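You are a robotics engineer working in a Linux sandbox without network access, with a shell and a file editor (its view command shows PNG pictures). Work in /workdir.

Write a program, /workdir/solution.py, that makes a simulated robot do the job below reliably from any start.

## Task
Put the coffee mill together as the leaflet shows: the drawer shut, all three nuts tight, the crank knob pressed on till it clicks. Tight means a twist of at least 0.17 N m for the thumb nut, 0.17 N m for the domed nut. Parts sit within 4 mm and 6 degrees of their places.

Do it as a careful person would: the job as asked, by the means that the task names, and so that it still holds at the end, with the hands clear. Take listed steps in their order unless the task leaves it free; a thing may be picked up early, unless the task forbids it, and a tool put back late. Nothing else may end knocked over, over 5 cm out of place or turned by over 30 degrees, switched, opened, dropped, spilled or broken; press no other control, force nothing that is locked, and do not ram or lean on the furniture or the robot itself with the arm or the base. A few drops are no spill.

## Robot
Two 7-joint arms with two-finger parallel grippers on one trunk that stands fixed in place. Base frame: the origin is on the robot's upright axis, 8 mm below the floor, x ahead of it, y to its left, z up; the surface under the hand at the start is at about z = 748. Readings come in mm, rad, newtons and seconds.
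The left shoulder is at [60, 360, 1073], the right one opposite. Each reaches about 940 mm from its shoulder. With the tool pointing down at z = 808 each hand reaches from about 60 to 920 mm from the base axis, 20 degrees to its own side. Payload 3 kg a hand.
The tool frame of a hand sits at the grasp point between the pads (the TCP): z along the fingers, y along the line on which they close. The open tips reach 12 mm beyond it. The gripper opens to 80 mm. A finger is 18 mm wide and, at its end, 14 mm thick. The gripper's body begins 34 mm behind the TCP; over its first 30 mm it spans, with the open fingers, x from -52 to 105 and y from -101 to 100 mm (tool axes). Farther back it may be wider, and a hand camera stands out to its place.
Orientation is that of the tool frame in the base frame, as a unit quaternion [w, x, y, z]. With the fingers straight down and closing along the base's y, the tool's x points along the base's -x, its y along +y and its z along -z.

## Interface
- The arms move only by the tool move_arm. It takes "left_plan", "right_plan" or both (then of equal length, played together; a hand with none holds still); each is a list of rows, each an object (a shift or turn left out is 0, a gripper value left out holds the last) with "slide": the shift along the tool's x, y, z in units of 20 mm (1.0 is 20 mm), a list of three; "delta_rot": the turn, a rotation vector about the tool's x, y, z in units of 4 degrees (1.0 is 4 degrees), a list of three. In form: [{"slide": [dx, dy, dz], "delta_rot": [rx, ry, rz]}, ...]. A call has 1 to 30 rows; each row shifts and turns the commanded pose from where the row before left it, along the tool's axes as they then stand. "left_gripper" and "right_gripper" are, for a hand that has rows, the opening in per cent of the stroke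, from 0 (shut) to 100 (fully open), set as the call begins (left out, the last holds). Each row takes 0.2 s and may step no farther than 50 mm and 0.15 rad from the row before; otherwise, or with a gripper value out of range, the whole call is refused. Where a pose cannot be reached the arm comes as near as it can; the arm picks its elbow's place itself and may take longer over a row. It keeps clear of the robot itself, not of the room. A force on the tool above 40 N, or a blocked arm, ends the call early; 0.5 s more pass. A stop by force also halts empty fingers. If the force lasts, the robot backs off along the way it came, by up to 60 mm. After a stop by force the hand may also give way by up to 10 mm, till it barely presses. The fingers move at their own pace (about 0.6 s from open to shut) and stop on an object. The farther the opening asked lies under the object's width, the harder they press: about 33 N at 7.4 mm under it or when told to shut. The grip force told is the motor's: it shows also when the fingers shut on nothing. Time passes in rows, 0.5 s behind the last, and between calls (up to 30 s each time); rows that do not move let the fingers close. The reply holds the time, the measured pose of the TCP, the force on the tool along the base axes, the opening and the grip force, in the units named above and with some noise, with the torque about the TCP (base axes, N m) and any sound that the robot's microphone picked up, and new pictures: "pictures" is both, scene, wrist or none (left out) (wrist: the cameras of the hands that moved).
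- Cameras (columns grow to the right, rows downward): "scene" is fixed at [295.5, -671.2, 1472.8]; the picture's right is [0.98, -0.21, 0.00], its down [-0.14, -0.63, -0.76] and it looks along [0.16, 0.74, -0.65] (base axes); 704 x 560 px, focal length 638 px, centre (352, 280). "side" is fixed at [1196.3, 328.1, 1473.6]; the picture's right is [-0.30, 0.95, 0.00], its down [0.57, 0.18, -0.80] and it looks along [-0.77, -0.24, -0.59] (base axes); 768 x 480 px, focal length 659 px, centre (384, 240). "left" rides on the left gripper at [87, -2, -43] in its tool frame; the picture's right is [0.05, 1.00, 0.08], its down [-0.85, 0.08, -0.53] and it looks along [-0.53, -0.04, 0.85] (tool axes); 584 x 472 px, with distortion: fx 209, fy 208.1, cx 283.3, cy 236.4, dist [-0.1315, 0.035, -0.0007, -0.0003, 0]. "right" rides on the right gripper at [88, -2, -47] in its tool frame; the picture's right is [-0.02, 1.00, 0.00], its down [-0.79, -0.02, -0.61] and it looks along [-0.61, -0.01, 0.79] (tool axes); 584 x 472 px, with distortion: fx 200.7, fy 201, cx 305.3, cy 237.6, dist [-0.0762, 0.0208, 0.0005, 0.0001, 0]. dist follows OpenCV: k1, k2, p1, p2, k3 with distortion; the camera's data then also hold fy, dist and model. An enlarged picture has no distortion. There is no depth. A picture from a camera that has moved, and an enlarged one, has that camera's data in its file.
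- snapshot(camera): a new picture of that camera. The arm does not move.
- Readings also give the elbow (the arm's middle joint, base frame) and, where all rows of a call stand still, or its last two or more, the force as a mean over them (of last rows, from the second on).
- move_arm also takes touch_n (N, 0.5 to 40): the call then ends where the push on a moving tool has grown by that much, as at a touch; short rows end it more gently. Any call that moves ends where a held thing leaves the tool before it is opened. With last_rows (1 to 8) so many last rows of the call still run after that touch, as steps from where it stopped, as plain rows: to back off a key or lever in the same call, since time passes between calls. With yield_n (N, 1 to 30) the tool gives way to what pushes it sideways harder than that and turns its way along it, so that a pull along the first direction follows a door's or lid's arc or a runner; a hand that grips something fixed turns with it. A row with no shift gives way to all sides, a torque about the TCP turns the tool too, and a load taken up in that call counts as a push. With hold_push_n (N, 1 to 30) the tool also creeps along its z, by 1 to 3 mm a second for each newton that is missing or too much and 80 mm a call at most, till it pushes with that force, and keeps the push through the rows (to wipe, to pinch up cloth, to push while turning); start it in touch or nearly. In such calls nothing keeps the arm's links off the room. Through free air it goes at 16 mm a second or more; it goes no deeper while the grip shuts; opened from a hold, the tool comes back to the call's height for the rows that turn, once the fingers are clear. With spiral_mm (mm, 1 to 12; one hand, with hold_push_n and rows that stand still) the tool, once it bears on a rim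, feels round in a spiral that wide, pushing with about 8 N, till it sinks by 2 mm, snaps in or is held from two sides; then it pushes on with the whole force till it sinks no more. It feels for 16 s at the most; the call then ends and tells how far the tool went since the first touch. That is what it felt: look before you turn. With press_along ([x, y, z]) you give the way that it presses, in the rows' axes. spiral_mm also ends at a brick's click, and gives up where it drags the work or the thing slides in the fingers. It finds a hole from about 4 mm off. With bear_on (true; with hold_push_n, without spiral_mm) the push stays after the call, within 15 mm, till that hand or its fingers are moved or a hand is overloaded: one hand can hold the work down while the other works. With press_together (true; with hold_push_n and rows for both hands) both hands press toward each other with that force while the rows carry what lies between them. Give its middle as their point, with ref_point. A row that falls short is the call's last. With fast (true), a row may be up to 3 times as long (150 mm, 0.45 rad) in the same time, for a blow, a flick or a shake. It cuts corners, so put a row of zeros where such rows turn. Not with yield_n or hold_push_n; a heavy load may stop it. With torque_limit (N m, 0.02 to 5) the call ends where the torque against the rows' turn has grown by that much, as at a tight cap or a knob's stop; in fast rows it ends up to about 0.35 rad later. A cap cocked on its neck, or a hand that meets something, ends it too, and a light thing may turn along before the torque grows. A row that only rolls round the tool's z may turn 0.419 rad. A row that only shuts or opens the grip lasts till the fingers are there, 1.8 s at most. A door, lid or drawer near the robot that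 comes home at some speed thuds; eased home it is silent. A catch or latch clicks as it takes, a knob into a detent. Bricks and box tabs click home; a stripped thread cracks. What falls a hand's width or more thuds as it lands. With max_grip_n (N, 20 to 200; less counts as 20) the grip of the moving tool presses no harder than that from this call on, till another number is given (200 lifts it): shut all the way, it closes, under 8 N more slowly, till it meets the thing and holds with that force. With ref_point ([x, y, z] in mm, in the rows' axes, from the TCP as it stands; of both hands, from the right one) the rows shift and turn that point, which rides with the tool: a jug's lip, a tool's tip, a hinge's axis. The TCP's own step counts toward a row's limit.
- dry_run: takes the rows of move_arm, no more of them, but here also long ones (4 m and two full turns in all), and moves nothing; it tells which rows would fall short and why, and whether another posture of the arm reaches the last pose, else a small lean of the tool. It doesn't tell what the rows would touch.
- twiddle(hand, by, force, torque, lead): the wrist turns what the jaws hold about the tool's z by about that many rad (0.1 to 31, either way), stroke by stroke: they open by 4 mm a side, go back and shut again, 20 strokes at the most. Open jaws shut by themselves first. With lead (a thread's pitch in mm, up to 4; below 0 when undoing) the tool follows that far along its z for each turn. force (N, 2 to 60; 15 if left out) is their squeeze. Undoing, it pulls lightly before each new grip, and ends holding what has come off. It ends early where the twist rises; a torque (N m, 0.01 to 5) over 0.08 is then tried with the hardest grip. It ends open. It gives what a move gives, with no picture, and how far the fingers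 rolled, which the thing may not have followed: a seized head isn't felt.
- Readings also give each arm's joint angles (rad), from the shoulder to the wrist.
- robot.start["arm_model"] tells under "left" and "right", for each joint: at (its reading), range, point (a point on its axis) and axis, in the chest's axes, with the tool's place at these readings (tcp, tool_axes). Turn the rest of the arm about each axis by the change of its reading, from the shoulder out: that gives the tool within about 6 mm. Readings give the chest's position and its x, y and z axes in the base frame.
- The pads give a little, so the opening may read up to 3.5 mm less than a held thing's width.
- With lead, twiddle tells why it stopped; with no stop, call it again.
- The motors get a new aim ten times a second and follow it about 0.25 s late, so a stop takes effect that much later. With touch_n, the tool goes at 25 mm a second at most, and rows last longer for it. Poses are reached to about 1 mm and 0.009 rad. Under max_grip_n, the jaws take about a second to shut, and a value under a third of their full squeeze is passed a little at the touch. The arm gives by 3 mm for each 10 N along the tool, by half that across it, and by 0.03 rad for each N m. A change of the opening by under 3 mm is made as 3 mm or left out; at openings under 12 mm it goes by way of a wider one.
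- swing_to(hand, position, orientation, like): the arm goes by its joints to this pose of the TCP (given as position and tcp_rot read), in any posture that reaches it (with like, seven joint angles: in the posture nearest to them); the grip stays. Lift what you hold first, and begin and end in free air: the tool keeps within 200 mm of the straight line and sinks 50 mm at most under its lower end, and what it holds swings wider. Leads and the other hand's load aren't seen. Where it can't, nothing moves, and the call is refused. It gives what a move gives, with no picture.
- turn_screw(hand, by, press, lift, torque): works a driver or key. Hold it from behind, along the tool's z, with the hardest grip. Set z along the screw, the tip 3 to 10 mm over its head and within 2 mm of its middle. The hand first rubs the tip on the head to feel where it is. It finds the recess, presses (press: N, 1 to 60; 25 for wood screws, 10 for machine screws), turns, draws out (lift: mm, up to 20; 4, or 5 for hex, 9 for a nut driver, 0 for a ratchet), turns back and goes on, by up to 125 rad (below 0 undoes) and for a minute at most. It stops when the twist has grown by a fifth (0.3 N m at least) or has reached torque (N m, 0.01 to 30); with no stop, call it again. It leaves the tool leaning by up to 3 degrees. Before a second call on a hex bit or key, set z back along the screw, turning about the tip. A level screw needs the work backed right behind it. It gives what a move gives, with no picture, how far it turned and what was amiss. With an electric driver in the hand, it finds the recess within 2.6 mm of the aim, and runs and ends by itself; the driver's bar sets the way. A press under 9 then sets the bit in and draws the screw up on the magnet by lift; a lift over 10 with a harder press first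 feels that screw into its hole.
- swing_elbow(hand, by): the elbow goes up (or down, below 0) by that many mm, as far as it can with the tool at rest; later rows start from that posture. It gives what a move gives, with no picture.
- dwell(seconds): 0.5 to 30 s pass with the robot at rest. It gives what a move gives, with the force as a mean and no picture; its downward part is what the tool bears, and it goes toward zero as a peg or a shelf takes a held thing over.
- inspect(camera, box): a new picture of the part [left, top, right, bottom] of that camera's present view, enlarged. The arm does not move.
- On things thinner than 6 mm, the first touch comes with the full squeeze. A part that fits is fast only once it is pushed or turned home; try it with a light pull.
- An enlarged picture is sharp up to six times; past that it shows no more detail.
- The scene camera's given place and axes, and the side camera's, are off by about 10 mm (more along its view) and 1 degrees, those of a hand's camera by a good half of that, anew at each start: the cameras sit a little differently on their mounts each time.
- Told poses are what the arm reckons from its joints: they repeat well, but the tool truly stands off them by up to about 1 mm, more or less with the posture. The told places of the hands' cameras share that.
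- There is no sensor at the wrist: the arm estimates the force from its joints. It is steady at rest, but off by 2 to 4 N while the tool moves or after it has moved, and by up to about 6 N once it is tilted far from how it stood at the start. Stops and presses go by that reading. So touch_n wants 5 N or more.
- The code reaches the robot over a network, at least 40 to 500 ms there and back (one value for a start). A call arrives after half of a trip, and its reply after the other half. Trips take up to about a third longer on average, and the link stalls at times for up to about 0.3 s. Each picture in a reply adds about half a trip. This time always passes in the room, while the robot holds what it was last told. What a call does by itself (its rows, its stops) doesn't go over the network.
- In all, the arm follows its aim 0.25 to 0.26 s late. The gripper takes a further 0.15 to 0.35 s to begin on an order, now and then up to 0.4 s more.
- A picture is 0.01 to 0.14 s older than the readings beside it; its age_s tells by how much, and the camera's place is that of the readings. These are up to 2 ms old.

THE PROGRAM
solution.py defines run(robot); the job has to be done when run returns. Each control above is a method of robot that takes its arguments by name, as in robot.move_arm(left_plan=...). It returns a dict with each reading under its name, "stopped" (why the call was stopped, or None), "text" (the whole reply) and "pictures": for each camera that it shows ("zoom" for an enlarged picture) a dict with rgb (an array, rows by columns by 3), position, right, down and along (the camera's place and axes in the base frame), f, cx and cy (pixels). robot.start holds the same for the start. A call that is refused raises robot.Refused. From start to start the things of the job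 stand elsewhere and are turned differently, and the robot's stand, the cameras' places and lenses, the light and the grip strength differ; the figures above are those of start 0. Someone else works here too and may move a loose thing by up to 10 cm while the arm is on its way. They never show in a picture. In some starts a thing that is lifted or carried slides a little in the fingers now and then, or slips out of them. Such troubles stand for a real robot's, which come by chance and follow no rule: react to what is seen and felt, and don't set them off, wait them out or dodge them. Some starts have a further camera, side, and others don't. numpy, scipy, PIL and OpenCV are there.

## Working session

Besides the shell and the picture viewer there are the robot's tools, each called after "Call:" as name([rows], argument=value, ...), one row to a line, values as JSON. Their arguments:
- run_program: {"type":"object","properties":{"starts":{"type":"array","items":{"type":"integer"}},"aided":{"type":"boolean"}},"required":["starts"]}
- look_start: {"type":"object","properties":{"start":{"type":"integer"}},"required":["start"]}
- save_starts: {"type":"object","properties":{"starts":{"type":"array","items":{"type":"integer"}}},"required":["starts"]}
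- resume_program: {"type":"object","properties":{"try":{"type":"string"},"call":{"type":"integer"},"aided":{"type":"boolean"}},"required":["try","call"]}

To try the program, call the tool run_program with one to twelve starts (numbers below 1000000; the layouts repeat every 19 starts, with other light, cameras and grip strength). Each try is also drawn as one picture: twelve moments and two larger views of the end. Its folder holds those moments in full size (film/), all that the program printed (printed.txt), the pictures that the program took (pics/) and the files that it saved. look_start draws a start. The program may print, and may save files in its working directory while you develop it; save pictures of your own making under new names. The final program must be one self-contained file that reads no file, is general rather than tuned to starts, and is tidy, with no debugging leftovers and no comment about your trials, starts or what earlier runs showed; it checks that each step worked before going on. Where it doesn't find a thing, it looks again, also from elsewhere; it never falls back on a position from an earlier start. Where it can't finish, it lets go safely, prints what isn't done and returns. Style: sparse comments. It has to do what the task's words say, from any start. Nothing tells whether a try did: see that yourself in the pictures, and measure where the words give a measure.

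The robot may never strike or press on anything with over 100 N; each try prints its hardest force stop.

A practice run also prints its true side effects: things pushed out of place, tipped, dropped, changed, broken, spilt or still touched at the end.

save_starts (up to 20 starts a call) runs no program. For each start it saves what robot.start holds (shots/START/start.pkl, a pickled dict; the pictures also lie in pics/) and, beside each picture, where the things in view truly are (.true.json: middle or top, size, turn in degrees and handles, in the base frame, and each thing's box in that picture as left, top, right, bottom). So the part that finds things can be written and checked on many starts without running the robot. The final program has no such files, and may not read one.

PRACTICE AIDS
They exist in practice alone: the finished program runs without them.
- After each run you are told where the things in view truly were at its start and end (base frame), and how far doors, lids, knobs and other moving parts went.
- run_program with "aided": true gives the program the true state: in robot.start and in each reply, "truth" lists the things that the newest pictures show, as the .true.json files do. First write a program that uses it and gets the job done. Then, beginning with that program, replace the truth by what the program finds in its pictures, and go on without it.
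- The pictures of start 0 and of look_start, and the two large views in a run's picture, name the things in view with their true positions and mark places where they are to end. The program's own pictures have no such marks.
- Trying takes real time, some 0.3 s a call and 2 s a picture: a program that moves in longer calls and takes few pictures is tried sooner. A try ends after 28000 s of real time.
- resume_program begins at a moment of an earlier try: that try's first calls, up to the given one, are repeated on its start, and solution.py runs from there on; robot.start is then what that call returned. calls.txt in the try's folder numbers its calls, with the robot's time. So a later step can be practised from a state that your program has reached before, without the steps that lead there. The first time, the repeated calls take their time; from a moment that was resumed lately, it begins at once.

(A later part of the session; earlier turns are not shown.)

```bash
cd /workdir && cat src/b_vision.py src/c_parts.py
```

```text
# ---------------------------------------------------------------- pictures

class View:
    """An undistorted picture and the pose of its camera."""

    def __init__(self, picture, mount=None, blockers=()):
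        self.rgb = np.asarray(picture['rgb'])
        self.f, self.centre = picture['f'], np.array([picture['cx'], picture['cy']]) - 0.5
        self.told = camera_pose(picture)
        self.T = self.told if mount is None else self.told @ mount
        self.size = np.array(self.rgb.shape[1::-1])
        self.blockers = list(blockers)
        self._slopes = None

    @property
    def eye(self):
        return self.T[:3, 3]

    def project(self, points, T=None):
        T = self.T if T is None else T
        X = (points - T[:3, 3]) @ T[:3, :3]
        return self.centre + self.f * X[..., :2] / np.maximum(X[..., 2:], 1.0)

    def rays(self, pixels):
        d = (np.asarray(pixels, float) - self.centre) / self.f
        return np.concatenate([d, np.ones_like(d[..., :1])], -1) @ self.T[:3, :3].T

    def on_level(self, pixels, z):
        d = self.rays(pixels)
        return self.eye + d * (z - self.eye[2]) / np.minimum(d[..., 2:], -1e-3)

    def inside(self, pixels, margin=3):
        return ((pixels > margin) & (pixels < self.size - 1 - margin)).all(-1)

    def per_mm(self, point):
        return self.f / max((point - self.eye) @ self.T[:3, 2], 1.0)

    def slope(self, pixels, normals):
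        """Colour change across the given directions, and the local brightness."""
        if self._slopes is None:
            image = cv2.GaussianBlur(self.rgb.astype(np.float32), (0, 0), 1.0)
            self._slopes = [cv2.Sobel(image, -1, 1, 0, scale=1 / 8), cv2.Sobel(image, -1, 0, 1, scale=1 / 8),
                            cv2.GaussianBlur(image.mean(2), (0, 0), 5.0) + 25.0]
        gx, gy, level = (sample(image, pixels) for image in self._slopes)
        g = gx * normals[..., :1].astype(np.float32) + gy * normals[..., 1:].astype(np.float32)
        return np.sqrt((g * g).sum(-1)), level


def camera_pose(picture):
    u, _, vt = np.linalg.svd(np.array([picture['right'], picture['down'], picture['along']], float).T)
    return pose(picture['position'], u @ vt)


def sample(image, pixels):
    flat = np.asarray(pixels, np.float32).reshape(-1, 2)
    grid = np.zeros((len(flat) // 1024 + 1, 1024, 2), np.float32)
    grid.reshape(-1, 2)[:len(flat)] = flat
    out = cv2.remap(image, grid, None, cv2.INTER_LINEAR, borderMode=cv2.BORDER_REPLICATE)
    return out.reshape(-1, *image.shape[2:])[:len(flat)].reshape(*pixels.shape[:-1], *image.shape[2:])


def hidden(points, eye, solids):
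    """Which points lie behind one of the solids, given as (mesh, pose)."""
    d = points - eye
    reach = norm(d, axis=1)
    d = (d / reach[:, None]).astype(np.float32)
    out = np.zeros(len(points), bool)
    for mesh, T in solids:
        a, b, c = (apply(T, mesh.V) - eye)[mesh.F].transpose(1, 0, 2)
        n = np.cross(b - a, c - a)
        level = (n * a).sum(1)
        front = level < 0
        a, b, c, n, level = a[front], b[front], c[front], n[front], level[front]
        within = np.ones((len(d), len(a)), bool)
        for p, q in ((a, b), (b, c), (c, a)):
            within &= d @ unit(np.cross(q, p)).T.astype(np.float32) > -1e-7
        i, j = np.nonzero(within)
        depth = level[j] / np.minimum((d[i] * n[j]).sum(1), -1e-9)
        out[i[(depth > 0) & (depth < reach[i] - 0.4)]] = True
    return out


def outline(mesh, T, view, others=(), spacing=4.0, most=500):
    """Points on the edges of a mesh that show in a view, and their directions, in the mesh's frame."""
    pairs, n1, n2, sharp = mesh.edges()
    sight = apply(inv(T), view.eye) - mesh.V[pairs[:, 0]]
    f1, f2 = (n1 * sight).sum(1) > 0, (n2 * sight).sum(1) > 0
    pairs = pairs[(f1 != f2) | (sharp & f1)]
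    ends = view.project(apply(T, mesh.V))[pairs]
    run = np.r_[0, np.cumsum(np.minimum(norm(ends[:, 1] - ends[:, 0], axis=1), 3000))]
    at = np.arange(spacing / 2, run[-1], spacing)
    k = np.searchsorted(run, at) - 1
    part = ((at - run[k]) / (run[k + 1] - run[k]))[:, None]
    a, b = mesh.V[pairs[k, 0]], mesh.V[pairs[k, 1]]
    points = a + part * (b - a)
    world = apply(T, points)
    keep = np.flatnonzero(view.inside(view.project(world)))
    keep = keep[::len(keep) // (2 * most) + 1]
    keep = keep[~hidden(world[keep], view.eye, [(mesh, T), *others])]
    outline.last = pairs[k][keep], part[keep]  #DEV
    return points[keep], unit(b - a)[keep]


def edge_normals(view, points, directions):
    pixels = view.project(points)
    t = unit(view.project(points + 0.1 * directions) - pixels)
    return pixels, np.stack([-t[..., 1], t[..., 0]], -1)


def saturate(contrast):
    return contrast ** 2 / (contrast ** 2 + 0.035 ** 2)


class Match:
    """The picture's edges near the outline of a mesh: up to four for each outline point."""

    def __init__(self, mesh, T, view, others, reach):
        self.view = view
        self.points, directions = outline(mesh, T, view, others)
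        self.source = outline.last  #DEV
        self.pixels, self.normals = edge_normals(view, apply(T, self.points), directions @ T[:3, :3].T)
        steps = np.arange(-np.ceil(reach) - 2, np.ceil(reach) + 2.1, 0.5)
        n = self.normals[:, None]
        line = self.pixels[:, None] + n * steps[:, None]
        along = n[..., ::-1] * [1.5, -1.5]
        g, level = np.mean([view.slope(line + k * along, n) for k in (-1, 0, 1)], 0)
        lo, mid, hi = g[:, :-2], g[:, 1:-1], g[:, 2:]
        contrast = np.where((mid > lo) & (mid >= hi) & view.inside(line[:, 1:-1], 1), mid / level[:, 1:-1], 0)
        place = steps[1:-1] + 0.25 * (hi - lo) / np.maximum(2 * mid - lo - hi, 1e-6) * (contrast > 0)
        best = np.argsort(-contrast, axis=1)[:, :4]
        self.offsets = np.take_along_axis(place, best, 1)
        contrast = np.take_along_axis(contrast, best, 1)
        self.strength = saturate(contrast) * np.sqrt(contrast / (contrast[:, :1] + 1e-6))

    def across(self, pixels):
        return ((pixels - self.pixels) * self.normals).sum(1)

    def pull(self, at, sigma):
        gap = self.offsets - at[:, None]
        w = self.strength * np.exp(-0.5 * (gap / sigma) ** 2)
        total = w.sum(1)
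        return (w * gap).sum(1) / (total + 1e-9), total / (total + 0.25)


def settle(matches, place, x, prior, sigmas):
    """Moves the parameters x so that the outlines, at place(x) across their edges, meet the picture's edges."""
    for sigma in sigmas:
        at = place(x)
        flat = np.concatenate(at)
        J = np.array([(np.concatenate(place(x + 1e-2 * e)) - flat) / 1e-2 for e in np.eye(len(x))]).T
        splits = np.cumsum([len(a) for a in at])[:-1]
        dx = np.zeros(len(x))
        for _ in range(6):
            pulls = [m.pull(a, sigma) for m, a in zip(matches, np.split(flat + J @ dx, splits))]
            gap, w = (np.concatenate(v) for v in zip(*pulls))
            JW = J.T * w / (3 * sigma) ** 2
            dx += np.linalg.solve(JW @ J + np.diag(prior ** -2.0), JW @ gap - (x + dx) / prior ** 2)
        x = x + dx
    return x


def fit(mesh, T, views, prior, reach, others=(), axes=None):
    """The pose near T at which a mesh meets the edges in the views, and the share of its outline found there.

    prior: how far it may be off, as shifts (mm) and turns (degrees) along the given axes.
    reach: how far from its outline edges are sought at first (mm).
    """
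    axes = np.eye(3) if axes is None else axes[:3, :3]
    x, prior = np.zeros(6), np.maximum(np.asarray(prior, float), 1e-3)
    reach = max(reach * np.mean([v.per_mm(apply(T, mesh.V.mean(0))) for v in views]), 4.0)

    def posed(x):
        return nudge(T, np.r_[axes @ x[:3], axes @ x[3:]])

    def place(x):
        return [m.across(m.view.project(apply(posed(x), m.points))) for m in matches]

    for r in np.geomspace(reach, 3.0, 2 + int(np.log2(reach / 3.0) * 1.3)):
        matches = [Match(mesh, posed(x), v, [*others, *v.blockers], r) for v in views]
        x = settle(matches, place, x, prior, [r / 2, r / 3.2])
    found = np.concatenate([m.pull(a, 1.2)[1] for m, a in zip(matches, place(x))])
    quality = found.sum() / (len(found) + 10)
    trace_fit(mesh, T, posed(x), views, others, quality)  #DEV
    return posed(x), quality


# ---------------------------------------------------------------- the mill (nominal mm; each start has its own scale)

CASE_TOP, CASE_FRONT, CASE_FLOOR = 95.0, 56.9, 11.6
STUD_X, STUD_SHOULDER, STUD_TOP = 59.1, 143.0, 162.0
LID_KNOB_Y, CRANK_PIN_X = 30.45, 85.9


def segment(r, y, z, n=25):
    a = np.linspace(np.arcsin(y / r), np.pi - np.arcsin(y / r), n)
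    return np.c_[r * np.cos(a), r * np.sin(a), np.full(n, z)]


def cog(z):
    a = np.radians(np.arange(12)[:, None] * 30 + np.array([-9.0, -5.5, 5.5, 9.0])).ravel()
    r = np.tile([19.05, 17.65, 17.65, 19.05], 12)
    return np.c_[r * np.cos(a), r * np.sin(a), np.full(48, z)]


def case_mesh():
    def face(a, z0, z1, y):
        return np.array([[a, y, z1], [a, y, z0], [-a, y, z0], [-a, y, z1]])

    stud = lathe((5.24, CASE_TOP), (5.24, STUD_SHOULDER), (2.85, STUD_SHOULDER), (2.85, 160.5), (1.9, STUD_TOP), n=20)
    walls = loft([face(40.66, 11.42, 53.46, 48), face(40.66, 11.42, 53.46, -CASE_FRONT),
                  face(64.5, 11.41, 84.25, -CASE_FRONT), face(64.5, 11.41, 84.25, CASE_FRONT)])
    return (block(-73.8, 73.8, -66.3, 66.3, 0.9, 11.4) + walls + holed_plate(72.2, 62.65, 23.4, 84.25, CASE_TOP)
            + block(-23.85, 23.85, -CASE_FRONT - 0.1, -CASE_FRONT, 63.6, 76.6)
            + stud.moved(shift(STUD_X)) + stud.moved(shift(-STUD_X)))


def part_meshes():
    hole = lathe((3.43, -0.02), (3.43, 7.27), n=24)
    return {
        'case': case_mesh(),
        'drawer': loft([oblong(-39.9, 39.9, 0, 101, 0), oblong(-39.9, 39.9, 0, 101, 41.2),
                        oblong(-37.2, 37.2, 2, 97.4, 41.2), oblong(-37.2, 37.2, 2, 97.4, 3)])
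        + block(-45, 45, -7.8, 0, 0.6, 46)
        + lathe((4.1, 7.8), (4.1, 19.5), (9.55, 19.5), (9.55, 27.6), n=24).moved(shift(z=23.8) @ turn(EX, 90)),
        'ring': lathe((22.88, 0.2), (22.88, 21.4), (26.7, 21.4), (26.7, 31.8), (17.9, 31.8), (17.9, 0.2), closed=True),
        'spindle': lathe((2.4, 0), (2.4, 7.3), (15.3, 7.3), (15.3, 13.5), (6.5, 41.3), (4.73, 41.3), (4.73, 110.6), n=24)
        + block(-3.15, 3.15, -3.15, 3.15, 110.6, 128.6) + lathe((2.83, 128.6), (2.83, 138.5), (1.85, 140), n=20),
        'hopper': lathe((30.47, 0.5), (30.47, 13.5), (49.5, 38.45), (49.5, 47.5), (46.6, 47.5), (46.6, 39.5),
                        (25.86, 11.2), (27.2, 10.6), (27.2, 0.5), closed=True, n=60),
        'bridge': block(-70.45, 70.45, -10.4, 10.4, 0, 7.25) + lathe((5.2, -0.02), (5.2, 7.27), n=24)
        + hole.moved(shift(STUD_X)) + hole.moved(shift(-STUD_X)),
        'thumb nut': lathe((7.5, 0), (7.5, 2.8), (11.72, 2.8), (11.72, 11.1), (10.3, 12.4), (3.2, 12.4), (3.2, 0),
                           closed=True),
        'lid': loft([segment(45.55, 12.35, 0), segment(45.55, 12.35, 6.05)])
        + loft([segment(50.8, 11.6, 6.05), segment(50.8, 11.6, 8.45)])
        + lathe((4.66, 8.45), (4.66, 11.3), (6.65, 13.3), (6.65, 22.3), (5.15, 23.8), n=24).moved(shift(y=LID_KNOB_Y)),
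        'sleeve': lathe((8.6, 0), (8.6, 12.65), (5.5, 12.65), (5.2, 0), closed=True),
        'setting ring': loft([cog(0), cog(7.4)]) + block(-3.5, 3.5, -3.5, 3.5, -0.02, 7.42),
        'crank': block(-10.32, 10.32, -10.32, 10.32, 0, 10.6) + block(-3.62, 3.62, -3.62, 3.62, -0.02, 10.62)
        + block(10.32, 93.3, -6.55, 6.55, 0.9, 6.4)
        + lathe((3.8, 6.4), (3.8, 23.7), (2.8, 24.7), n=20).moved(shift(CRANK_PIN_X)),
        'domed nut': lathe((7.47, 0), (7.47, 3.15), (10.9, 3.15), (10.9, 12.25), (7.5, 12.65), (7.5, 15.15),
                           (3.65, 18.55)),
        'knob': lathe((4.6, 12), (4.6, 0), (10.43, 0), (10.43, 17.73))
        + lathe((10.5, 17.73), (15.07, 23.7), (15.07, 34.2), (12.7, 37.55), (6.2, 39.9)),
    }


# seat: the part's pose on the case; turns: into how many like ways round it fits; depth: its way from first contact
Fitting = namedtuple('Fitting', 'kind seat depth')
ROUND = 24
TURNS = {'case': 1, 'drawer': 1, 'spindle': 4, 'bridge': 2, 'lid': 1, 'setting ring': 4, 'crank': 1}
LEAFLET = [
    Fitting('drawer', shift(0, -CASE_FRONT, CASE_FLOOR), 101.0),
    Fitting('ring', shift(z=74.5), 20.5),
    Fitting('spindle', shift(z=54.2), 52.0),
    Fitting('hopper', shift(z=CASE_TOP), 10.4),
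    Fitting('bridge', shift(z=STUD_SHOULDER), 50.5),
    Fitting('thumb nut', shift(STUD_X, 0, 150.3), 11.7),
    Fitting('thumb nut', shift(-STUD_X, 0, 150.3), 11.7),
    Fitting('lid', shift(z=136.4), 14.0),
    Fitting('lid', shift(z=136.4) @ turn(EZ, 180), 14.0),
    Fitting('sleeve', shift(z=150.3), 43.2),
    Fitting('setting ring', shift(z=163.4), 30.1),
    Fitting('crank', shift(z=170.9), 22.6),
    Fitting('domed nut', shift(z=181.5), 12.0),
    Fitting('knob', shift(CRANK_PIN_X, 0, 177.3), 18.3),
]

# G: the tool's pose in the part's frame; exact: whether the part can be fitted from this grip
Grip = namedtuple('Grip', 'G width cost exact')


def part_grips(scale):
    def grips(point, width, yaws=(0,), exact=(0,), roll=0, cost=0.0, pitches=(0, -15, 15, -30, 30, -45, 45)):
        return [Grip(pose(np.array(point) * scale) @ turn(EX, roll) @ turn(EZ, yaw) @ turn(EY, pitch) @ DOWN,
                     width * scale, cost + abs(pitch) / 8, pitch in exact) for yaw in yaws for pitch in pitches]

    both, around = (0, 180), range(0, 360, 30)
    return {
        'case': [g for y in (-42.5, 42.5) for g in grips((0, y, 92), 41.3, both, pitches=(0,))],
        'drawer': grips((0, -23.5, 27.2), 18, (90,)) + grips((0, -23.5, 27.2), 18, (-90,), ())
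        + [g for x in (-38.5, 38.5) for g in grips((x, 40, 38), 2.7, (90, -90), (), cost=1.0)],
        'ring': grips((0, 0, 35.5), 52.6),
        'spindle': grips((0, 0, 123), 6.4),
        'hopper': grips((0, 44.8, 35.5), 4.6, both, roll=-33),
        'bridge': grips((27, 0, 13.5), 20.7) + grips((0, 0, 14.5), 20.7, exact=()),
        'thumb nut': grips((0, 0, 15), 22.6),
        'lid': grips((0, LID_KNOB_Y, 24.5), 12, around),
        'sleeve': grips((0, 0, 15), 16),
        'setting ring': grips((0, 0, 14), 37.3, (0, 30, 60)),
        'crank': grips((0, 0, 14.5), 20.6, both) + grips((35, 0, 14), 13.1, both, (), cost=1.0)
        + grips((CRANK_PIN_X, 0, 21), 6, around, (), cost=3.0),
        'domed nut': grips((0, 0, 15.5), 21),
        'knob': grips((0, 0, 30), 29.3, pitches=(0, -30, 30, -40, 40, -50, 50, -79, 79)),
    }
```

```bash
cd /workdir && cat src/d_arm.py src/e_bench.py
```

```text
# ---------------------------------------------------------------- arms

DOWN = pose(R=np.diag([-1.0, 1.0, -1.0]))
TIP = 12.0
STILL = {'slide': [0.0, 0.0, 0.0]}


class Trouble(Exception):
    """A step did not work."""


def hand_boxes(width):
    """The hand as boxes (x0, x1, y0, y1, z0, z1) in the tool frame."""
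    w = width / 2
    finger = np.array([[-5.5, 5.5, w, w + 13.8, 9, TIP], [-8.8, 8.8, w, w + 14.2, -5, 9.5],
                       [-9.5, 9.5, w + 7, w + 22, -12, -5], [-10, 10, w + 12, w + 29, -19, -12],
                       [-10.5, 10.5, w + 15, w + 36, -35, -19]])
    other = finger[:, [0, 1, 3, 2, 4, 5]] * [1, 1, -1, -1, 1, 1]
    body = [[-21, 21, -102, 102, -56, -34], [-27, 27, -103, 103, -76, -56], [-33, 33, -112, 112, -130, -76],
            [-53, -20, -19, 19, -90, -36], [70, 110, -20, 18, -82, -38], [30, 80, -9, 7, -104, -62],
            [-62, 62, -85, 85, -165, -110], [-55, 55, -55, 55, -260, -165]]
    return np.vstack([finger, other, body])


def pads_mesh(width):
    w = width / 2
    return block(-8.7, 8.7, w, w + 9.4, -5.3, 10) + block(-8.7, 8.7, -w - 9.4, -w, -5.3, 10)


def hand_mesh(width):
    """What the hand hides from its own camera, with a little to spare."""
    w = width / 2 - 0.25
    finger = (loft([oblong(-11, 11, w + 17, w + 42, -36), oblong(-11, 11, w + 19, w + 39, -24),
                    oblong(-9.5, 9.5, w + 7, w + 17, -5)]) + block(-9.2, 9.2, w, w + 15, -5.8, 11))
    return finger + finger.moved(turn(EZ, 180)) + block(-19, 22, -104, 104, -100, -32.5)


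def tool_pose(p, yaw, lean=(0.0, 0.0, 0.0)):
    return pose(p, rot(lean)) @ turn(EZ, yaw) @ DOWN


def lean_and_yaw(T):
    down = -T[:3, 2]
    lean = unit(np.cross(EZ, down)) * np.radians(angle(EZ, down))
    return lean, yaw_of(pose(R=rot(-lean)) @ T @ DOWN)


def drawn_back(T, way):
    """The tool's pose moved upward in the plane of the pads."""
    return pose(way * unit(EZ - T[2, 1] * T[:3, 1])) @ T


def between(A, B, step, step_turn=0.13):
    """Poses along the straight way from A (left out) to B."""
    d, r = B[:3, 3] - A[:3, 3], rotvec(B[:3, :3] @ A[:3, :3].T)
    n = int(max(1, np.ceil(norm(d) / step), np.ceil(norm(r) / step_turn)))
    return [pose(A[:3, 3] + d * t, rot(r * t) @ A[:3, :3]) for t in np.arange(1, n + 1) / n]


class Arm:
    def __init__(self, robot, side):
        self.robot, self.side = robot, side
        self.sign = 1 if side == 'left' else -1
        model = robot.start['arm_model'][side]
        self.chest = pose(robot.start['chest position'], np.array(robot.start['chest axes']).T)
        self.q_at, self.limits = np.array(model['at']), np.array(model['range'])
        self.pivots, self.axes = np.array(model['point']), unit(np.array(model['axis']))
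        self.tool_at = pose(model['tcp'], np.array(model['tool_axes']).T)
        self.shoulder = apply(self.chest, self.pivots[0])
        self.read(robot.start)
        self.aim = self.T
        self.lens = robot.start['pictures'].get(side) or robot.snapshot(camera=side)['pictures'][side]
        self.bracket = inv(self.T) @ camera_pose(self.lens)
        self.mount = np.eye(4)
        self.load, self.hold = None, np.eye(4)

    def read(self, reply):
        w, x, y, z = reply[self.side + '_tcp_rot']
        self.T = pose(reply[self.side + '_position'], Rotation.from_quat([x, y, z, w]).as_matrix())
        self.q = np.array(reply[self.side + '_joint angles'])
        self.force = np.array(reply[self.side + '_ft_force'])
        self.torque = np.array(reply[self.side + '_torque'])
        self.width = reply[self.side + '_grip_width']
        self.squeeze = reply[self.side + '_finger_force']
        self.stopped, self.text = reply['stopped'], reply['text']
        trace_reply(self, reply)  #DEV

    @property
    def camera(self):
        """The camera's pose in the tool frame."""
        return self.bracket @ self.mount

    def chain(self, q):
        T, pivots, axes = self.chest, [], []
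        for pivot, axis, a in zip(self.pivots, self.axes, q - self.q_at):
            pivots.append(apply(T, pivot))
            axes.append(T[:3, :3] @ axis)
            R = rot(axis * a)
            T = T @ pose(pivot - R @ pivot, R)
        return T @ self.tool_at, np.array(pivots), np.array(axes)

    def bearing(self, p):
        return np.degrees(np.arctan2(p[1] - self.shoulder[1], p[0] - self.shoulder[0]))

    def easy_yaw(self, p):
        """The hand's yaw at p with the last joint in the middle of its range."""
        return self.bearing(p) + self.sign * np.degrees(self.limits[6].mean())

    def twist(self, T):
        return wrap(lean_and_yaw(T)[1] - self.easy_yaw(apply(T, [0, 0, -200])))

    def strain(self, T):
        """How awkward it is to hold the tool at T; infinite where it is plainly out of reach."""
        flange = apply(T, [0, 0, -207]) - self.shoulder
        ahead = flange * [1, 1, 0]
        wrist = flange - 88 * unit(ahead - (ahead @ T[:3, 2]) * T[:3, 2])
        span, twist = norm(wrist), abs(self.twist(T))
        if not 235 < span < 712 or norm(wrist[:2]) < 200 or twist > 140 or angle(-T[:3, 2], EZ) > 53:
            return np.inf
        return (twist / 100) ** 4 + ((span - 460) / 215) ** 8

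    def posture(self, T):
        """Joint angles, elbow up and well inside their ranges, that reach T; None if there are none."""
        q = np.array([-self.sign * np.radians(self.bearing(T[:3, 3])), 0.4, 0, 1.9, 0, 0.85,
                      self.limits[6].mean() + self.sign * np.radians(self.twist(T))])
        ease = np.array([1, 1, 0.25, 1, 1, 1, 1])
        for _ in range(25):
            at, pivots, axes = self.chain(q)
            error = np.r_[(T[:3, 3] - at[:3, 3]) / 300, cv2.Rodrigues(T[:3, :3] @ at[:3, :3].T)[0].ravel()]
            if norm(error) < 3e-3:
                spare = np.minimum(q - self.limits[:, 0], self.limits[:, 1] - q)
                return q if (spare > [0.15, 0.1, 0.15, 0.12, 0.2, 0.2, 0.3]).all() and q[3] > 0.65 else None
            J = np.vstack([np.cross(axes, at[:3, 3] - pivots).T / 300, axes.T]) * ease
            step = ease * (J.T @ np.linalg.solve(J @ J.T + 2e-3 * np.eye(6), error))
            q = q + step * min(1.0, 0.5 / np.abs(step).max())
        return None

    def arc(self, A, B):
        """Poses from A to B that go round the arm's column and keep the last joint inside its range."""
        def state(T):
            yaw = self.easy_yaw(apply(T, [0, 0, -200])) + self.twist(T)
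            return np.r_[self.bearing(T[:3, 3]), norm((T[:3, 3] - self.shoulder)[:2]), T[2, 3], yaw, lean_and_yaw(T)[0]]

        a, b = state(A), state(B)
        way = np.hypot(norm((b - a)[1:3]), np.radians(b[0] - a[0]) * max(a[1], b[1]))
        n = int(max(way / 36, (abs(b[3] - a[3]) + np.degrees(norm((b - a)[4:]))) / 7.5)) + 1
        column = shift(*self.shoulder[:2])
        return [tool_pose(apply(column @ turn(EZ, s[0]), [s[1], 0, s[2]]), s[3], s[4:])
                for s in np.linspace(a, b, n + 1)[1:]]

    def rows(self, rows, grip=None, **options):
        if grip is not None:
            options[self.side + '_gripper'] = float(np.clip(grip / 0.8, 0, 100))
        self.read(self.robot.move_arm(**{self.side + '_plan': rows}, **options))

    def follow(self, poses, rest=1, **options):
        """Moves through the poses; tells whether it got to the end without a stop."""
        rows = []
        for T in poses:
            step = inv(self.aim) @ T
            step[:3, 3] = step[:3, 3].round(1)  # the robot takes shifts in tenths of a millimetre
            rows.append({'slide': (step[:3, 3] / 20).tolist(), 'delta_rot': (np.degrees(rotvec(step)) / 4).tolist()})
            self.aim = pose(apply(self.aim, step[:3, 3]), T)
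        rows += [STILL] * rest
        for k in range(0, len(rows), 30):
            self.rows(rows[k:k + 30], **options)
            if self.stopped or 'out of reach' in self.text:
                self.aim = self.T
                return False
        return True

    def go(self, poses, **options):
        """Moves through free air."""
        if not self.follow(poses, **options) and (self.stopped or self.miss(poses[-1])[0] > 3):
            raise Trouble(f'the {self.side} arm was held up: {self.stopped or "out of reach"}')

    def move(self, T, step=30.0, **options):
        self.go(between(self.aim, T, step), **options)

    def miss(self, T):
        return norm(T[:3, 3] - self.T[:3, 3]), np.degrees(norm(rotvec(inv(T) @ self.T)))

    def home_in(self, T, within=0.35, point=(0, 0, 0), tries=4):
        """Small corrections in free air, till a point that rides with the tool is where T puts it."""
        for k in range(tries):
            error = apply(T, point) - apply(self.T, point)
            if norm(error * [1, 1, 0.5]) < within and self.miss(T)[1] < 0.6:
                break
            self.aim = pose(error * (0.3 if k else 0.0)) @ self.T
            self.move(T)

    def touch(self, T, force=8.0, step=1.0):
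        """Moves toward T; tells whether it met something on the way."""
        return not self.follow(between(self.aim, T, step), touch_n=force)

    def grip(self, width, force=200):
        self.rows([STILL] * 2, grip=width, max_grip_n=force)

    def look(self, points):
        """An enlarged picture from the hand's camera that takes in the points."""
        lens = self.lens
        size = np.array(lens['rgb'].shape[1::-1])
        X = apply(inv(self.T @ self.camera), points)
        X = np.c_[np.clip(X[:, :2] / np.maximum(X[:, 2:], 1.0), -1.6, 1.6), np.ones(len(X))]
        K = np.array([[lens['f'], 0, lens['cx']], [0, lens.get('fy', lens['f']), lens['cy']], [0, 0, 1]])
        pixels = cv2.projectPoints(X, np.zeros(3), np.zeros(3), K, np.array(lens.get('dist', [0.0] * 5), float))[0][:, 0]
        lo, hi = np.clip([pixels.min(0), pixels.max(0)], 0, size)
        half = size / 2 * np.clip(((hi - lo) / size).max(), 1 / 6, 1)
        middle = np.clip((lo + hi) / 2, half, size - half)
        box = [int(round(v)) for v in (*(middle - half), *(middle + half))]
        reply = self.robot.inspect(camera=self.side, box=box)
        trace_picture(self, reply)  #DEV
        return View(reply['pictures']['zoom'], self.mount, [(hand_mesh(self.width), self.T)])


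# ---------------------------------------------------------------- what stands where

class Thing:
    def __init__(self, kind, mesh, T):
        self.kind, self.mesh, self.T = kind, mesh, T
        self.seated = False

    @property
    def solid(self):
        return self.mesh, self.T

    @property
    def middle(self):
        return self.corners().mean(0)

    def corners(self, margin=0.0):
        return apply(self.T, self.mesh.corners(margin))

    def cloud(self):
        return apply(self.T, self.mesh.cloud())

    def turns(self):
        n = TURNS.get(self.kind, ROUND)
        return [turn(EZ, 360 * k / n) for k in range(n)]


def box_gap(boxes, T, points, most=30.0):
    """The least distance of the points from boxes that stand at T."""
    lo, hi = boxes[:, ::2], boxes[:, 1::2]
    p = (points - T[:3, 3]) @ T[:3, :3]
    p = p[((p > lo.min(0) - most) & (p < hi.max(0) + most)).all(1)]
    for a, b in zip(lo, hi):
        near = p[(p[:, 2] > a[2] - most) & (p[:, 2] < b[2] + most)]
        if len(near):
            most = min(most, norm(np.maximum(np.maximum(a - near, near - b), 0), axis=1).min())
    return most


def box_floors(boxes, T):
    return T[2, 3] + np.minimum(boxes[:, ::2] * T[2, :3], boxes[:, 1::2] * T[2, :3]).sum(1)


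# T: the part's pose, turned the way round that suits the grip; opening: of the fingers as they come or go
Hold = namedtuple('Hold', 'cost arm grip T opening')


class Bench:
    """The things on the table, and the ways for a hand to get at them."""

    def __init__(self, robot):
        self.robot = robot
        self.arms = [Arm(robot, 'left'), Arm(robot, 'right')]
        self.table, self.things, self.case = 742.0, [], None
        self.set_scale(1.0)

    def set_scale(self, scale):
        self.scale, self.grips = scale, part_grips(scale)
        self.meshes = {kind: mesh.scaled(scale) for kind, mesh in part_meshes().items()}
        for thing in self.things:
            thing.mesh = self.meshes.get(thing.kind, thing.mesh)

    def on_case(self, T):
        return self.case.T @ pose(T[:3, 3] * self.scale, T)

    def mill(self):
        return [self.case, *(t for t in self.things if t.seated)]

    def cloud(self, *but):
        return np.vstack([t.cloud() for t in self.things if t not in but])

    def solids(self, near, *but):
        return [t.solid for t in self.things if t not in but and norm(t.middle - near) < 220]

    def room(self, T, opening, cloud):
        """The gap between the hand at T and all else."""
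        boxes = hand_boxes(opening)
        floors = box_floors(boxes, T) - self.table
        return min(box_gap(boxes, T, cloud), floors[boxes[:, 5] < -10].min()) if floors.min() > 0.3 else 0.0

    def holds(self, thing, poses, grips, arms=None):
        """For each arm and grip, the best way to have the hand on the thing at one of these poses."""
        cloud = self.cloud(thing)
        cloud = cloud[norm((cloud - poses[0][:3, 3])[:, :2], axis=1) < 380]
        found = []
        for arm in arms or self.arms:
            for grip in grips:
                best = None
                for strain, k in sorted((arm.strain(T @ grip.G), k) for k, T in enumerate(poses)):
                    if strain + grip.cost + 1 >= (best.cost if best else np.inf):
                        break
                    tool = poses[k] @ grip.G
                    for spare in (14.0, 7.0):
                        low, *high = (self.room(drawn_back(tool, h), grip.width + spare, cloud) for h in (0, 4, 25))
                        gap = min(high) if low > 0.8 else 0.0
                        if gap > 4.5:
                            break
                    cost = strain + grip.cost + 12 / np.clip(gap, 0.1, 12) + 14 / spare - 1
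                    if gap > 2 and (not best or cost < best.cost) and all(
                            arm.posture(shift(z=h) @ tool) is not None for h in (0, 110)):
                        best = Hold(cost, arm, grip, poses[k], grip.width + spare)
                found += [best] if best else []
        return sorted(found, key=lambda hold: hold.cost)

    def travel(self, arm, T, opening=None):
        """Up, across above everything in the way, and down to T."""
        cloud = self.cloud(arm.load)
        boxes = hand_boxes(max(arm.width, opening or 0))
        load = arm.load and np.c_[arm.load.mesh.V.min(0), arm.load.mesh.V.max(0)].reshape(1, 6)

        def gap(P):
            hand = min(box_gap(boxes, P, cloud), box_floors(boxes, P).min() - self.table)
            return min(hand, box_gap(load, P @ arm.hold, cloud)) if arm.load else hand

        start = arm.aim = arm.T
        for height in np.arange(min(start[2, 3], T[2, 3]), self.table + 480, 20):
            a, b = (shift(z=max(height - P[2, 3], 0)) @ P for P in (start, T))
            across = arm.arc(a, b)
            if all(gap(P) > 20 for P in [a, *across]):
                break
        rise = [*between(start, a, 25), a] if a[2, 3] > start[2, 3] else []
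        sink = [b, *between(b, T, 18)] if b[2, 3] > T[2, 3] else []
        arm.go(rise + across + sink, grip=opening)

    def park(self, arm):
        T = tool_pose(arm.shoulder + [320, 150 * arm.sign, 40], 0)
        if arm.miss(T)[0] > 10:
            self.travel(arm, T)

    def call_in(self, arm):
        for other in self.arms:
            if other is not arm:
                self.park(other)

    def refit(self, thing, views, prior, reach, axes=None):
        return fit(thing.mesh, thing.T, views, prior, reach, self.solids(thing.middle, thing), axes)
```

```bash
cd /workdir && cat src/f_hands.py dev/exp2.py dev/common.py dev/steps.py dev/steps_a.py dev/trace.py
```

```text
# ---------------------------------------------------------------- taking and placing

GOOD_FIT = 0.42


def pair(picks, places):
    """The cheapest way to take a thing and put it down with one arm and grip."""
    ways = [(a, b) for a in picks for b in places if a.arm is b.arm and a.grip is b.grip]
    return min(ways, key=lambda way: way[0].cost + way[1].cost, default=None)


class Handler(Bench):
    def take(self, thing, hold):
        arm, G = hold.arm, hold.grip.G
        thing.T = hold.T
        self.call_in(arm)
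        over = max(thing.corners()[:, 2].max() - (thing.T @ G)[2, 3] + TIP + 6, 14)
        self.travel(arm, shift(z=60) @ drawn_back(thing.T @ G, over), hold.opening)
        views = [arm.look(thing.corners(14))]
        thing.T, quality = self.refit(thing, views, [3, 3, 0.2, 0, 0, 3], 4)
        arm.move(drawn_back(thing.T @ G, over), 12)
        views.append(arm.look(thing.corners(6)))
        thing.T, quality = self.refit(thing, views, [1, 1, 0.5, 0, 0, 1], 1.2)
        print('take', thing.kind, arm.side, ps(thing.T), round(quality, 2), arm.q)  #DEV
        if quality < GOOD_FIT:
            raise Trouble(f'the {thing.kind} is not where it was')
        arm.home_in(drawn_back(thing.T @ G, over), 0.5)
        if arm.touch(thing.T @ G, 10, 3) and arm.miss(thing.T @ G)[0] > 2:
            raise Trouble(f'the fingers met something by the {thing.kind}')
        arm.home_in(thing.T @ G)
        arm.grip(0)
        print('  width', arm.width, hold.grip.width, arm.squeeze)  #DEV
        if abs(arm.width - hold.grip.width) > 2.5:
            raise Trouble(f'the fingers missed the {thing.kind}')
        arm.load, arm.hold = thing, inv(arm.T) @ thing.T
        arm.move(shift(z=25) @ arm.aim, 6)
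        self.check_hold(arm)

    def check_hold(self, arm, prior=(1.5, 0.5, 1.5, 0.3, 4, 0.5)):
        """Finds how the load sits in the fingers."""
        thing = arm.load
        thing.T = arm.T @ arm.hold
        thing.T, quality = self.refit(thing, [arm.look(thing.corners(6))], prior, 3, arm.T)
        print('  inhand', ps(inv(arm.T @ arm.hold) @ thing.T), round(quality, 2), arm.width, (inv(arm.T) @ thing.T)[:3, 3], np.degrees((inv(arm.T) @ thing.T)[:2, 2]))  #DEV
        arm.hold = inv(arm.T) @ thing.T

    def let_go(self, arm, opening):
        arm.load.T, arm.load = arm.T @ arm.hold, None
        arm.grip(opening)
        arm.aim = arm.T
        arm.move(drawn_back(arm.T, 35), 8)

    def set_down(self, hold):
        arm = hold.arm
        T = hold.T @ inv(arm.hold)
        self.travel(arm, shift(z=25) @ T)
        arm.move(shift(z=4) @ T, 6)
        arm.touch(shift(z=-3) @ T)
        print('  set down', ps(inv(hold.T) @ arm.T @ arm.hold))  #DEV
        self.let_go(arm, hold.opening)

    def sight_mill(self, arm, views):
        """Corrects the pose of the mill as a whole by what the views show of it."""
        mill = self.mill()
        T = self.case.T
        mesh = sum((t.mesh.moved(inv(T) @ t.T) for t in mill[1:]), self.case.mesh)
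        found, quality = fit(mesh, T, views, [1.5, 1.5, 0.5, 0, 0, 0.6], 2.0)
        print('  mill', ps(inv(T) @ found), round(quality, 2))  #DEV
        for thing in mill:
            thing.T = found @ inv(T) @ thing.T

    def look_past_load(self, arm, points):
        view = arm.look(points)
        view.blockers.append((arm.load.mesh, arm.T @ arm.hold))
        return view

    def spots(self, thing):
        """Free places on the table, the handiest first."""
        cloud = self.cloud(thing)
        grid = np.mgrid[330:720:15, -360:620:15].reshape(2, -1).T.astype(float)
        hull = cv2.convexHull(self.ground.astype(np.float32))
        size = np.ptp(thing.mesh.V, axis=0).max() * 0.62
        inside = np.array([cv2.pointPolygonTest(hull, tuple(p), True) for p in grid])
        free = cKDTree(cloud[:, :2]).query(grid)[0] - size
        tall = cKDTree(cloud[cloud[:, 2] > self.table + 55, :2]).query(grid)[0]
        spans = np.array([norm(grid - arm.shoulder[:2], axis=1) for arm in self.arms])
        cost = (40 / np.clip(free, 1, 40) + 300 / np.clip(tall, 1, 150) + norm(grid - thing.middle[:2], axis=1) / 400
                + np.clip(spans.max(0) - 700, 0, 60) / 40 + np.maximum(400 - spans.min(0), 0) / 40)
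        found = []
        for k in np.argsort(cost):
            if free[k] > 8 and inside[k] > size and all(norm(grid[k] - p) > 70 for p in found):
                found.append(grid[k])
        return found[:10]

    def standing(self, thing, spot):
        """The poses of a thing that stands upright with its middle at the spot."""
        middle = thing.mesh.corners().mean(0) * [1, 1, 0]
        return [shift(*spot, self.table) @ turn(EZ, yaw) @ pose(-middle) for yaw in range(0, 360, 15)]

    def detour(self, thing, picks, places):
        """A way to put the thing where it can be taken with a grip that suits its place."""
        for spot in self.spots(thing):
            poses = self.standing(thing, spot)
            ways = []
            for T in poses[:len(poses) // len(thing.turns()):2]:
                like = [T @ S for S in thing.turns()]
                first = pair(picks, [h for a in picks[:8] for h in self.holds(thing, like, [a.grip], [a.arm])])
                then = first and pair([h for b in places for h in self.holds(thing, like, [b.grip], [b.arm])], places)
                ways += [first + then] if then else []
            if ways:
                return min(ways, key=lambda way: sum(h.cost for h in way))[:2]
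        raise Trouble(f'found no way to take the {thing.kind}')

    def fetch(self, thing, goal):
        """Takes the thing with a grip from which it can be put at the goal."""
        for _ in range(3):
            grips = self.grips[thing.kind]
            places = self.holds(thing, [goal @ S for S in thing.turns()], [g for g in grips if g.exact])
            picks = self.holds(thing, [thing.T @ S for S in thing.turns()], grips)
            way = pair(picks, places)
            if way:
                self.take(thing, way[0])
                return way[1]
            pick, place = self.detour(thing, picks, places)
            self.take(thing, pick)
            self.set_down(place)
            thing.T = place.T
        raise Trouble(f'found no way to take the {thing.kind}')

    def insert(self, arm, path, depth, slack=1.5):
        """Lowers the load along path(way still to go), feeling round where it meets an edge; tells what is left."""
        way = unit((path(1.0) - path(0.0))[:3, 3])
        offset = np.zeros(3)

        def tool(d):
            return pose(offset) @ path(d) @ inv(arm.hold)

        def left():
            return (arm.T @ arm.hold - path(0.0))[:3, 3] @ way

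        arm.go(between(arm.aim, tool(depth + 7), 8) + between(tool(depth + 8), tool(depth + 2), 2))
        arm.home_in(tool(depth + 2), point=arm.hold[:3, 3])
        for _ in range(6):
            arm.follow([tool(d) for d in np.arange(left() - 1, -3.5, -1.0)], touch_n=7)
            edge = left()
            print('  down to', round(edge, 2), ps(inv(path(edge)) @ arm.T @ arm.hold), arm.force)  #DEV
            if edge < slack:
                break
            for k in range(16):
                offset = 0.3 * max(k - 2, 0) ** 0.5 * rot(way * 2.4 * k) @ path(0.0)[:3, 0]
                arm.go([pose(way * (edge + 1.3 - left())) @ arm.T, tool(edge + 1.3)])
                arm.home_in(tool(edge + 1.3), point=arm.hold[:3, 3], tries=2)
                arm.move(tool(edge - 2.6), 1.0)
                print('    peck', k, round(edge - left(), 2), ps(inv(path(left())) @ arm.T @ arm.hold), arm.force)  #DEV
                if left() < edge - 1.2:
                    break
            else:
                break
        return left()

class Counted:
    def __init__(s,r,n=0): s.r=r; s.n=n; s.start=r.start; s.Refused=r.Refused
    def __getattr__(s,k):
        f=getattr(s.r,k)
        def g(**a):
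            s.n+=1; return f(**a)
        return g
def save(B,tag=''):
    pickle.dump(dict(things=[(t.kind,None if t.kind in B.meshes else (t.mesh.V,t.mesh.F),t.T,t.seated) for t in B.things],table=B.table,scale=B.scale,
      mounts=[a.mount for a in B.arms],loads=[(B.things.index(a.load) if a.load else None,a.hold) for a in B.arms],model=B.robot.start['arm_model'],n=B.robot.n,tag=tag,extra=getattr(B,'extra',None)),open(f'state_{B.robot.n}.pkl','wb'))
    print('== saved',B.robot.n,tag)
def load(cls,robot,path):
    S=pickle.load(open(path,'rb')); robot.start['arm_model']=S['model']; robot.n=S['n']
    B=cls(robot); B.table=S['table']; B.set_scale(S['scale']); B.extra=S['extra']
    for k,m,T,se in S['things']:
        t=Thing(k,B.meshes[k] if m is None else Mesh(*m),T); t.seated=se; B.things.append(t)
    B.case=[t for t in B.things if t.kind=='case'][0]
    for a,m,(i,h) in zip(B.arms,S['mounts'],S['loads']): a.mount=m; a.hold=h; a.load=None if i is None else B.things[i]
    return B,S['tag']
def world0(B):
    Z=B.table=748.05; TT=lambda x,y,a=0,z=Z: shift(x,y,z)@turn(EZ,a)
    M=pickle.load(open('/workdir/dev/case0.pkl','rb'))[2]
    for a in B.arms: a.mount=M[a.side]
    for k,T in [('case',TT(517.7,129.2,-87.3)),('drawer',TT(379.2,459.7,56.3)),('ring',TT(494,494)),('spindle',TT(473.4,356.8,75)),('hopper',TT(331,233.7)),('bridge',TT(585.9,-109,-116.3,761.1)),
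      ('lid',TT(340.3,-130.2,-104)),('lid',TT(730,-178,-74)@shift(y=-31)),('sleeve',TT(335.9,-11.1)),('setting ring',TT(646.1,134.1,-.4)),('crank',TT(306.1,82.3,-97.8)),('thumb nut',TT(616.3,-192.5)),('thumb nut',TT(667,73)),('domed nut',TT(665.2,-218.1)),
      ('knob',TT(461.7,-286.5,43,757.9)@turn(EY,78.6))]: B.things.append(Thing(k,B.meshes[k],T))
    B.case=B.things[0]
    B.things+=[Thing('rest',block(-66,66,-46,46,0,11),TT(563,-98,-116)),Thing('holder',block(-30,30,-30,30,0,24),TT(489,286,-61)),
      Thing('leaflet',loft([oblong(-197,197,-90,90,0),oblong(-197,197,80,90,248)]),TT(815,209,-70))]
def truth(k):
    for t in TR['last'] or []:
        if k in t['name']: print('   T',t['name'],t['centre'],t['yaw'],t['tilt'],t['foot_top_z'])
def run(robot):
    exec(open('/workdir/dev/steps.py').read(),{**globals(),'robot':Counted(robot)})
if RES: B,tag=load(Handler,robot,'/workdir/runs/'+RES+'.pkl'); i0=tag+1
else: B=Handler(robot); world0(B); i0=0
B.ground=np.array([[290,-300],[290,520],[750,520],[750,-300.]])
NAME={'ring':'burr ring','spindle':'burr spindle','crank':'crank arm'}
def get(k,seated=True): return [t for t in B.things if t.kind==k and t.seated==seated][0]
def snap(A,P,name='hover'):
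    v=A.look(P); S=([(A.load.mesh,A.T@A.hold)] if A.load else [])+[m.solid for m in B.mill()]
    cv2.imwrite(f'{name}_{robot.n}.jpg',draw(v,S,S)[::-1,::-1])
def mate(F,stop=0,go=True):
    t=get(F.kind,False); seat=F.seat; depth=F.depth
    h=B.fetch(t,B.on_case(seat)); A=h.arm; S=inv(B.on_case(seat))@h.T
    host={'bridge':'spindle','sleeve':'spindle','setting ring':'spindle','crank':'spindle','domed nut':'spindle','knob':'crank'}.get(F.kind)
    H=host and get(host)
    def path(d):
        d+=stop
        T=B.on_case(shift(z=d)@seat)@S
        if host=='spindle' and (F.kind!='bridge' or d>20.3):
            T[:2,3]=apply(H.T,[0,0,T[2,3]-H.T[2,3]])[:2]
            if F.kind in('setting ring','crank'): T=T@turn(EZ,wrap(yaw_of(H.T)-yaw_of(T),90))
        if host=='crank': T[:2,3]=apply(H.T,[85.9,0,24])[:2]
        return T
    up=lambda d: path(d-stop)@inv(A.hold)
    B.travel(A,shift(z=50)@up(depth+10)@shift(y=30*(F.kind in('bridge','crank'))))
    pts=lambda: (lambda P:P[P[:,2]>B.table+90][::20])(np.vstack([m.cloud() for m in B.mill()]))
    near=lambda: apply(path(-stop),block(-18,18,-18,18,-5,depth+5).V)
    V=[B.look_past_load(A,pts())]; B.sight_mill(A,V); W=[B.look_past_load(A,near())]
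    A.move(up(depth+10)@shift(y=22*(F.kind in('bridge','crank'))),10); W.append(B.look_past_load(A,near())); B.sight_mill(A,V+W)
    if H:
        T2,q=B.refit(H,W,[0,0,.2,.5,.5,3] if host=='spindle' else [.5,.5,.2,0,0,3],2); print('  host',ps(inv(B.case.T)@T2),apply(inv(B.case.T)@T2,[0,0,140]),round(q,2)); H.T=T2
    B.check_hold(A)
    if go: print('mate',F.kind,B.insert(A,path,depth-stop)+stop,A.force)
    else: A.move(up(depth+2),3); A.home_in(up(depth+2))
    snap(A,near())
    return t,h,A,path(-stop)
def done(t,h,A,goal):
    B.let_go(A,h.opening); t.T=goal
    V=[A.look(t.corners(20))]; A.move(shift(z=60)@A.aim); V.append(A.look(t.corners(20)))
    T2,q=B.refit(t,V,[1,1,3,2,2,5],3); print(' seated',ps(inv(goal)@T2),round(q,2)); truth(NAME.get(t.kind,t.kind)); t.seated=True
RES='010_start0/state_162'; exec(open('/workdir/dev/common.py').read())
r=mate(LEAFLET[4]); done(*r); save(B,4)
t,h,A,goal=mate(LEAFLET[5],stop=7); save(B,4)
for by in (6.3,12.6,31):
    r=robot.twiddle(hand=A.side,by=by,lead=1.25,torque=.25); A.read(r); print(ps(inv(goal)@A.T@A.hold),A.width,A.force,A.torque)
    t.T=goal.copy(); t.T[2,3]=(A.T@A.hold)[2,3]; T2,q=B.refit(t,[A.look(t.corners(12))],[.2,.2,3,0,0,0],3); print('  nut',ps(inv(goal)@T2),q); truth('thumb'); truth('case')
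RES='/workdir/runs/009_start0/state_126.pkl'
if RES: B,tag=load(Handler,robot,RES); i0=tag+1
else: B=Handler(robot); world0(B); i0=0
B.ground=np.array([[290,-300],[290,520],[750,520],[750,-300.]])
NAME={'ring':'burr ring','spindle':'burr spindle','crank':'crank arm'}
def mate(F,force=8):
    t=[t for t in B.things if t.kind==F.kind and not t.seated][0]
    dr=F.kind=='drawer'; way=-EY if dr else EZ
    seat=F.seat@shift(y=-42*dr); depth=F.depth-42*dr
    h=B.fetch(t,B.on_case(seat)); A=h.arm; S=inv(B.on_case(seat))@h.T
    goal=lambda: B.on_case(seat)@S
    up=lambda d,z=0: shift(z=z)@B.on_case(pose(way*d)@seat)@S@inv(A.hold)
    B.travel(A,up(depth+10,50))
    top=lambda: np.vstack([m.cloud() for m in B.mill()])
    pts=lambda: (lambda P:P[P[:,2]>B.table+(0 if dr else 90)][::20])(top())
    V=[B.look_past_load(A,pts())]; B.sight_mill(A,V)
    A.move(up(depth+6),10); V.append(B.look_past_load(A,pts())); B.sight_mill(A,V)
    B.check_hold(A)
    A.move(up(depth+2),3); A.home_in(up(depth+2),.25,A.hold[:3,3]); print(' hover',ps(inv(goal())@A.T@A.hold),A.force)
    v=A.look(apply(A.T@A.hold,t.mesh.corners(10))); cv2.imwrite(f'hover_{robot.n}.jpg',draw(v,[(t.mesh,A.T@A.hold)]+[m.solid for m in B.mill()],[(t.mesh,A.T@A.hold)]+[m.solid for m in B.mill()])[::-1,::-1])
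    hit=A.touch(up(max(depth-6,-2)),force) or A.touch(up(-2),force,2)
    print('mate',F.kind,hit,ps(inv(goal())@A.T@A.hold),A.force,A.torque)
    return t,h,A,goal()
def done(t,h,A,goal):
    B.let_go(A,h.opening); t.T=goal
    V=[A.look(t.corners(20))]; A.move(shift(z=60)@A.aim); V.append(A.look(t.corners(20)))
    T2,q=B.refit(t,V,[1,1,3,2,2,5],3); print(' seated',ps(inv(goal)@T2),round(q,2)); truth(NAME.get(t.kind,t.kind)); t.seated=True
for i,F in list(enumerate(LEAFLET))[i0:5]:
    t,h,A,goal=mate(F)
    if norm((A.T@A.hold-goal)[:3,3])>5: print('NOT IN'); break
    if F.kind=='drawer':
        B.let_go(A,h.opening); t.T=goal
        P=lambda d: B.on_case(F.seat@shift(0,-27.6-d,23.8))@turn(EZ,-90)@turn(EY,39)@DOWN@shift(-7,0,-11)
        B.travel(A,P(52),0); 
        print(A.touch(P(-4),10,2),ps(inv(P(0))@A.T),(A.T-P(0))[:3,3],A.force)
        A.move(P(10),4); A.move(shift(z=30)@P(30),10)
        t.T=B.on_case(F.seat); V=[A.look(t.corners(20))]; truth('drawer'); truth('case'); B.sight_mill(A,V)
        T2,q=B.refit(t,V,[3,3,1,1,1,1],3); print(' seated',ps(inv(B.on_case(F.seat))@T2),round(q,2)); t.seated=True
    else: done(t,h,A,goal)
    save(B,i)


import pickle, os, time
TR = dict(n=0, truth={}, pics=[], draw=True)
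np.set_printoptions(precision=2, suppress=True, linewidth=200)
def draw(view, solids, others=(), gam=0.6, cols=((255, 0, 0), (0, 200, 0), (255, 0, 255), (0, 0, 255)), im=None):
    if im is None: im = np.ascontiguousarray((255 * (view.rgb[..., ::-1] / 255.) ** gam).astype(np.uint8))
    for i, (m, T) in enumerate(solids):
        P, _ = outline(m, T, view, list(others) + view.blockers, spacing=4, most=2000)
        for u in view.project(apply(T, P)): cv2.circle(im, tuple((u * 16).round().astype(int)), 9, cols[i % len(cols)], -1, cv2.LINE_AA, 4)
    return im
def trace_fit(mesh, T0, T, views, others, q):
    if not TR['draw']: return
    os.makedirs('fit', exist_ok=True)
    for v in views[-2:]:
        im = np.ascontiguousarray(draw(v, [(mesh, T)], others)[::-1, ::-1]); TR['n'] += 1
        cv2.putText(im, f"{TR['n']} q{q:.2f} {T[:3,3]-T0[:3,3]} {np.degrees(rotvec(T[:3,:3]@T0[:3,:3].T))}", (4, 16), 0, .5, (0, 0, 255), 1, cv2.LINE_AA)
        cv2.imwrite(f"fit/{TR['n']:03d}.jpg", im)
def trace_reply(arm, r):
    extra = [l for l in r['text'].split('\n') if l and not l.startswith(('left_', 'right_', 'chest', 't:', 'truth', 'stops so far', 'left joints allow', 'right joints allow')) and 'changed by as much as was asked' not in l]
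    if extra: print('   >', r['t'], arm.side, ' | '.join(extra)[:400])
def trace_picture(arm, r):
    for t in r.get('truth') or []: TR['truth'].setdefault(t['name'], []).append(t)
    TR['last'] = r.get('truth')
def ps(T): return f"{T[:3,3]} yaw {yaw_of(T):.1f} tilt {angle(T[:3,2],EZ):.1f}"
```

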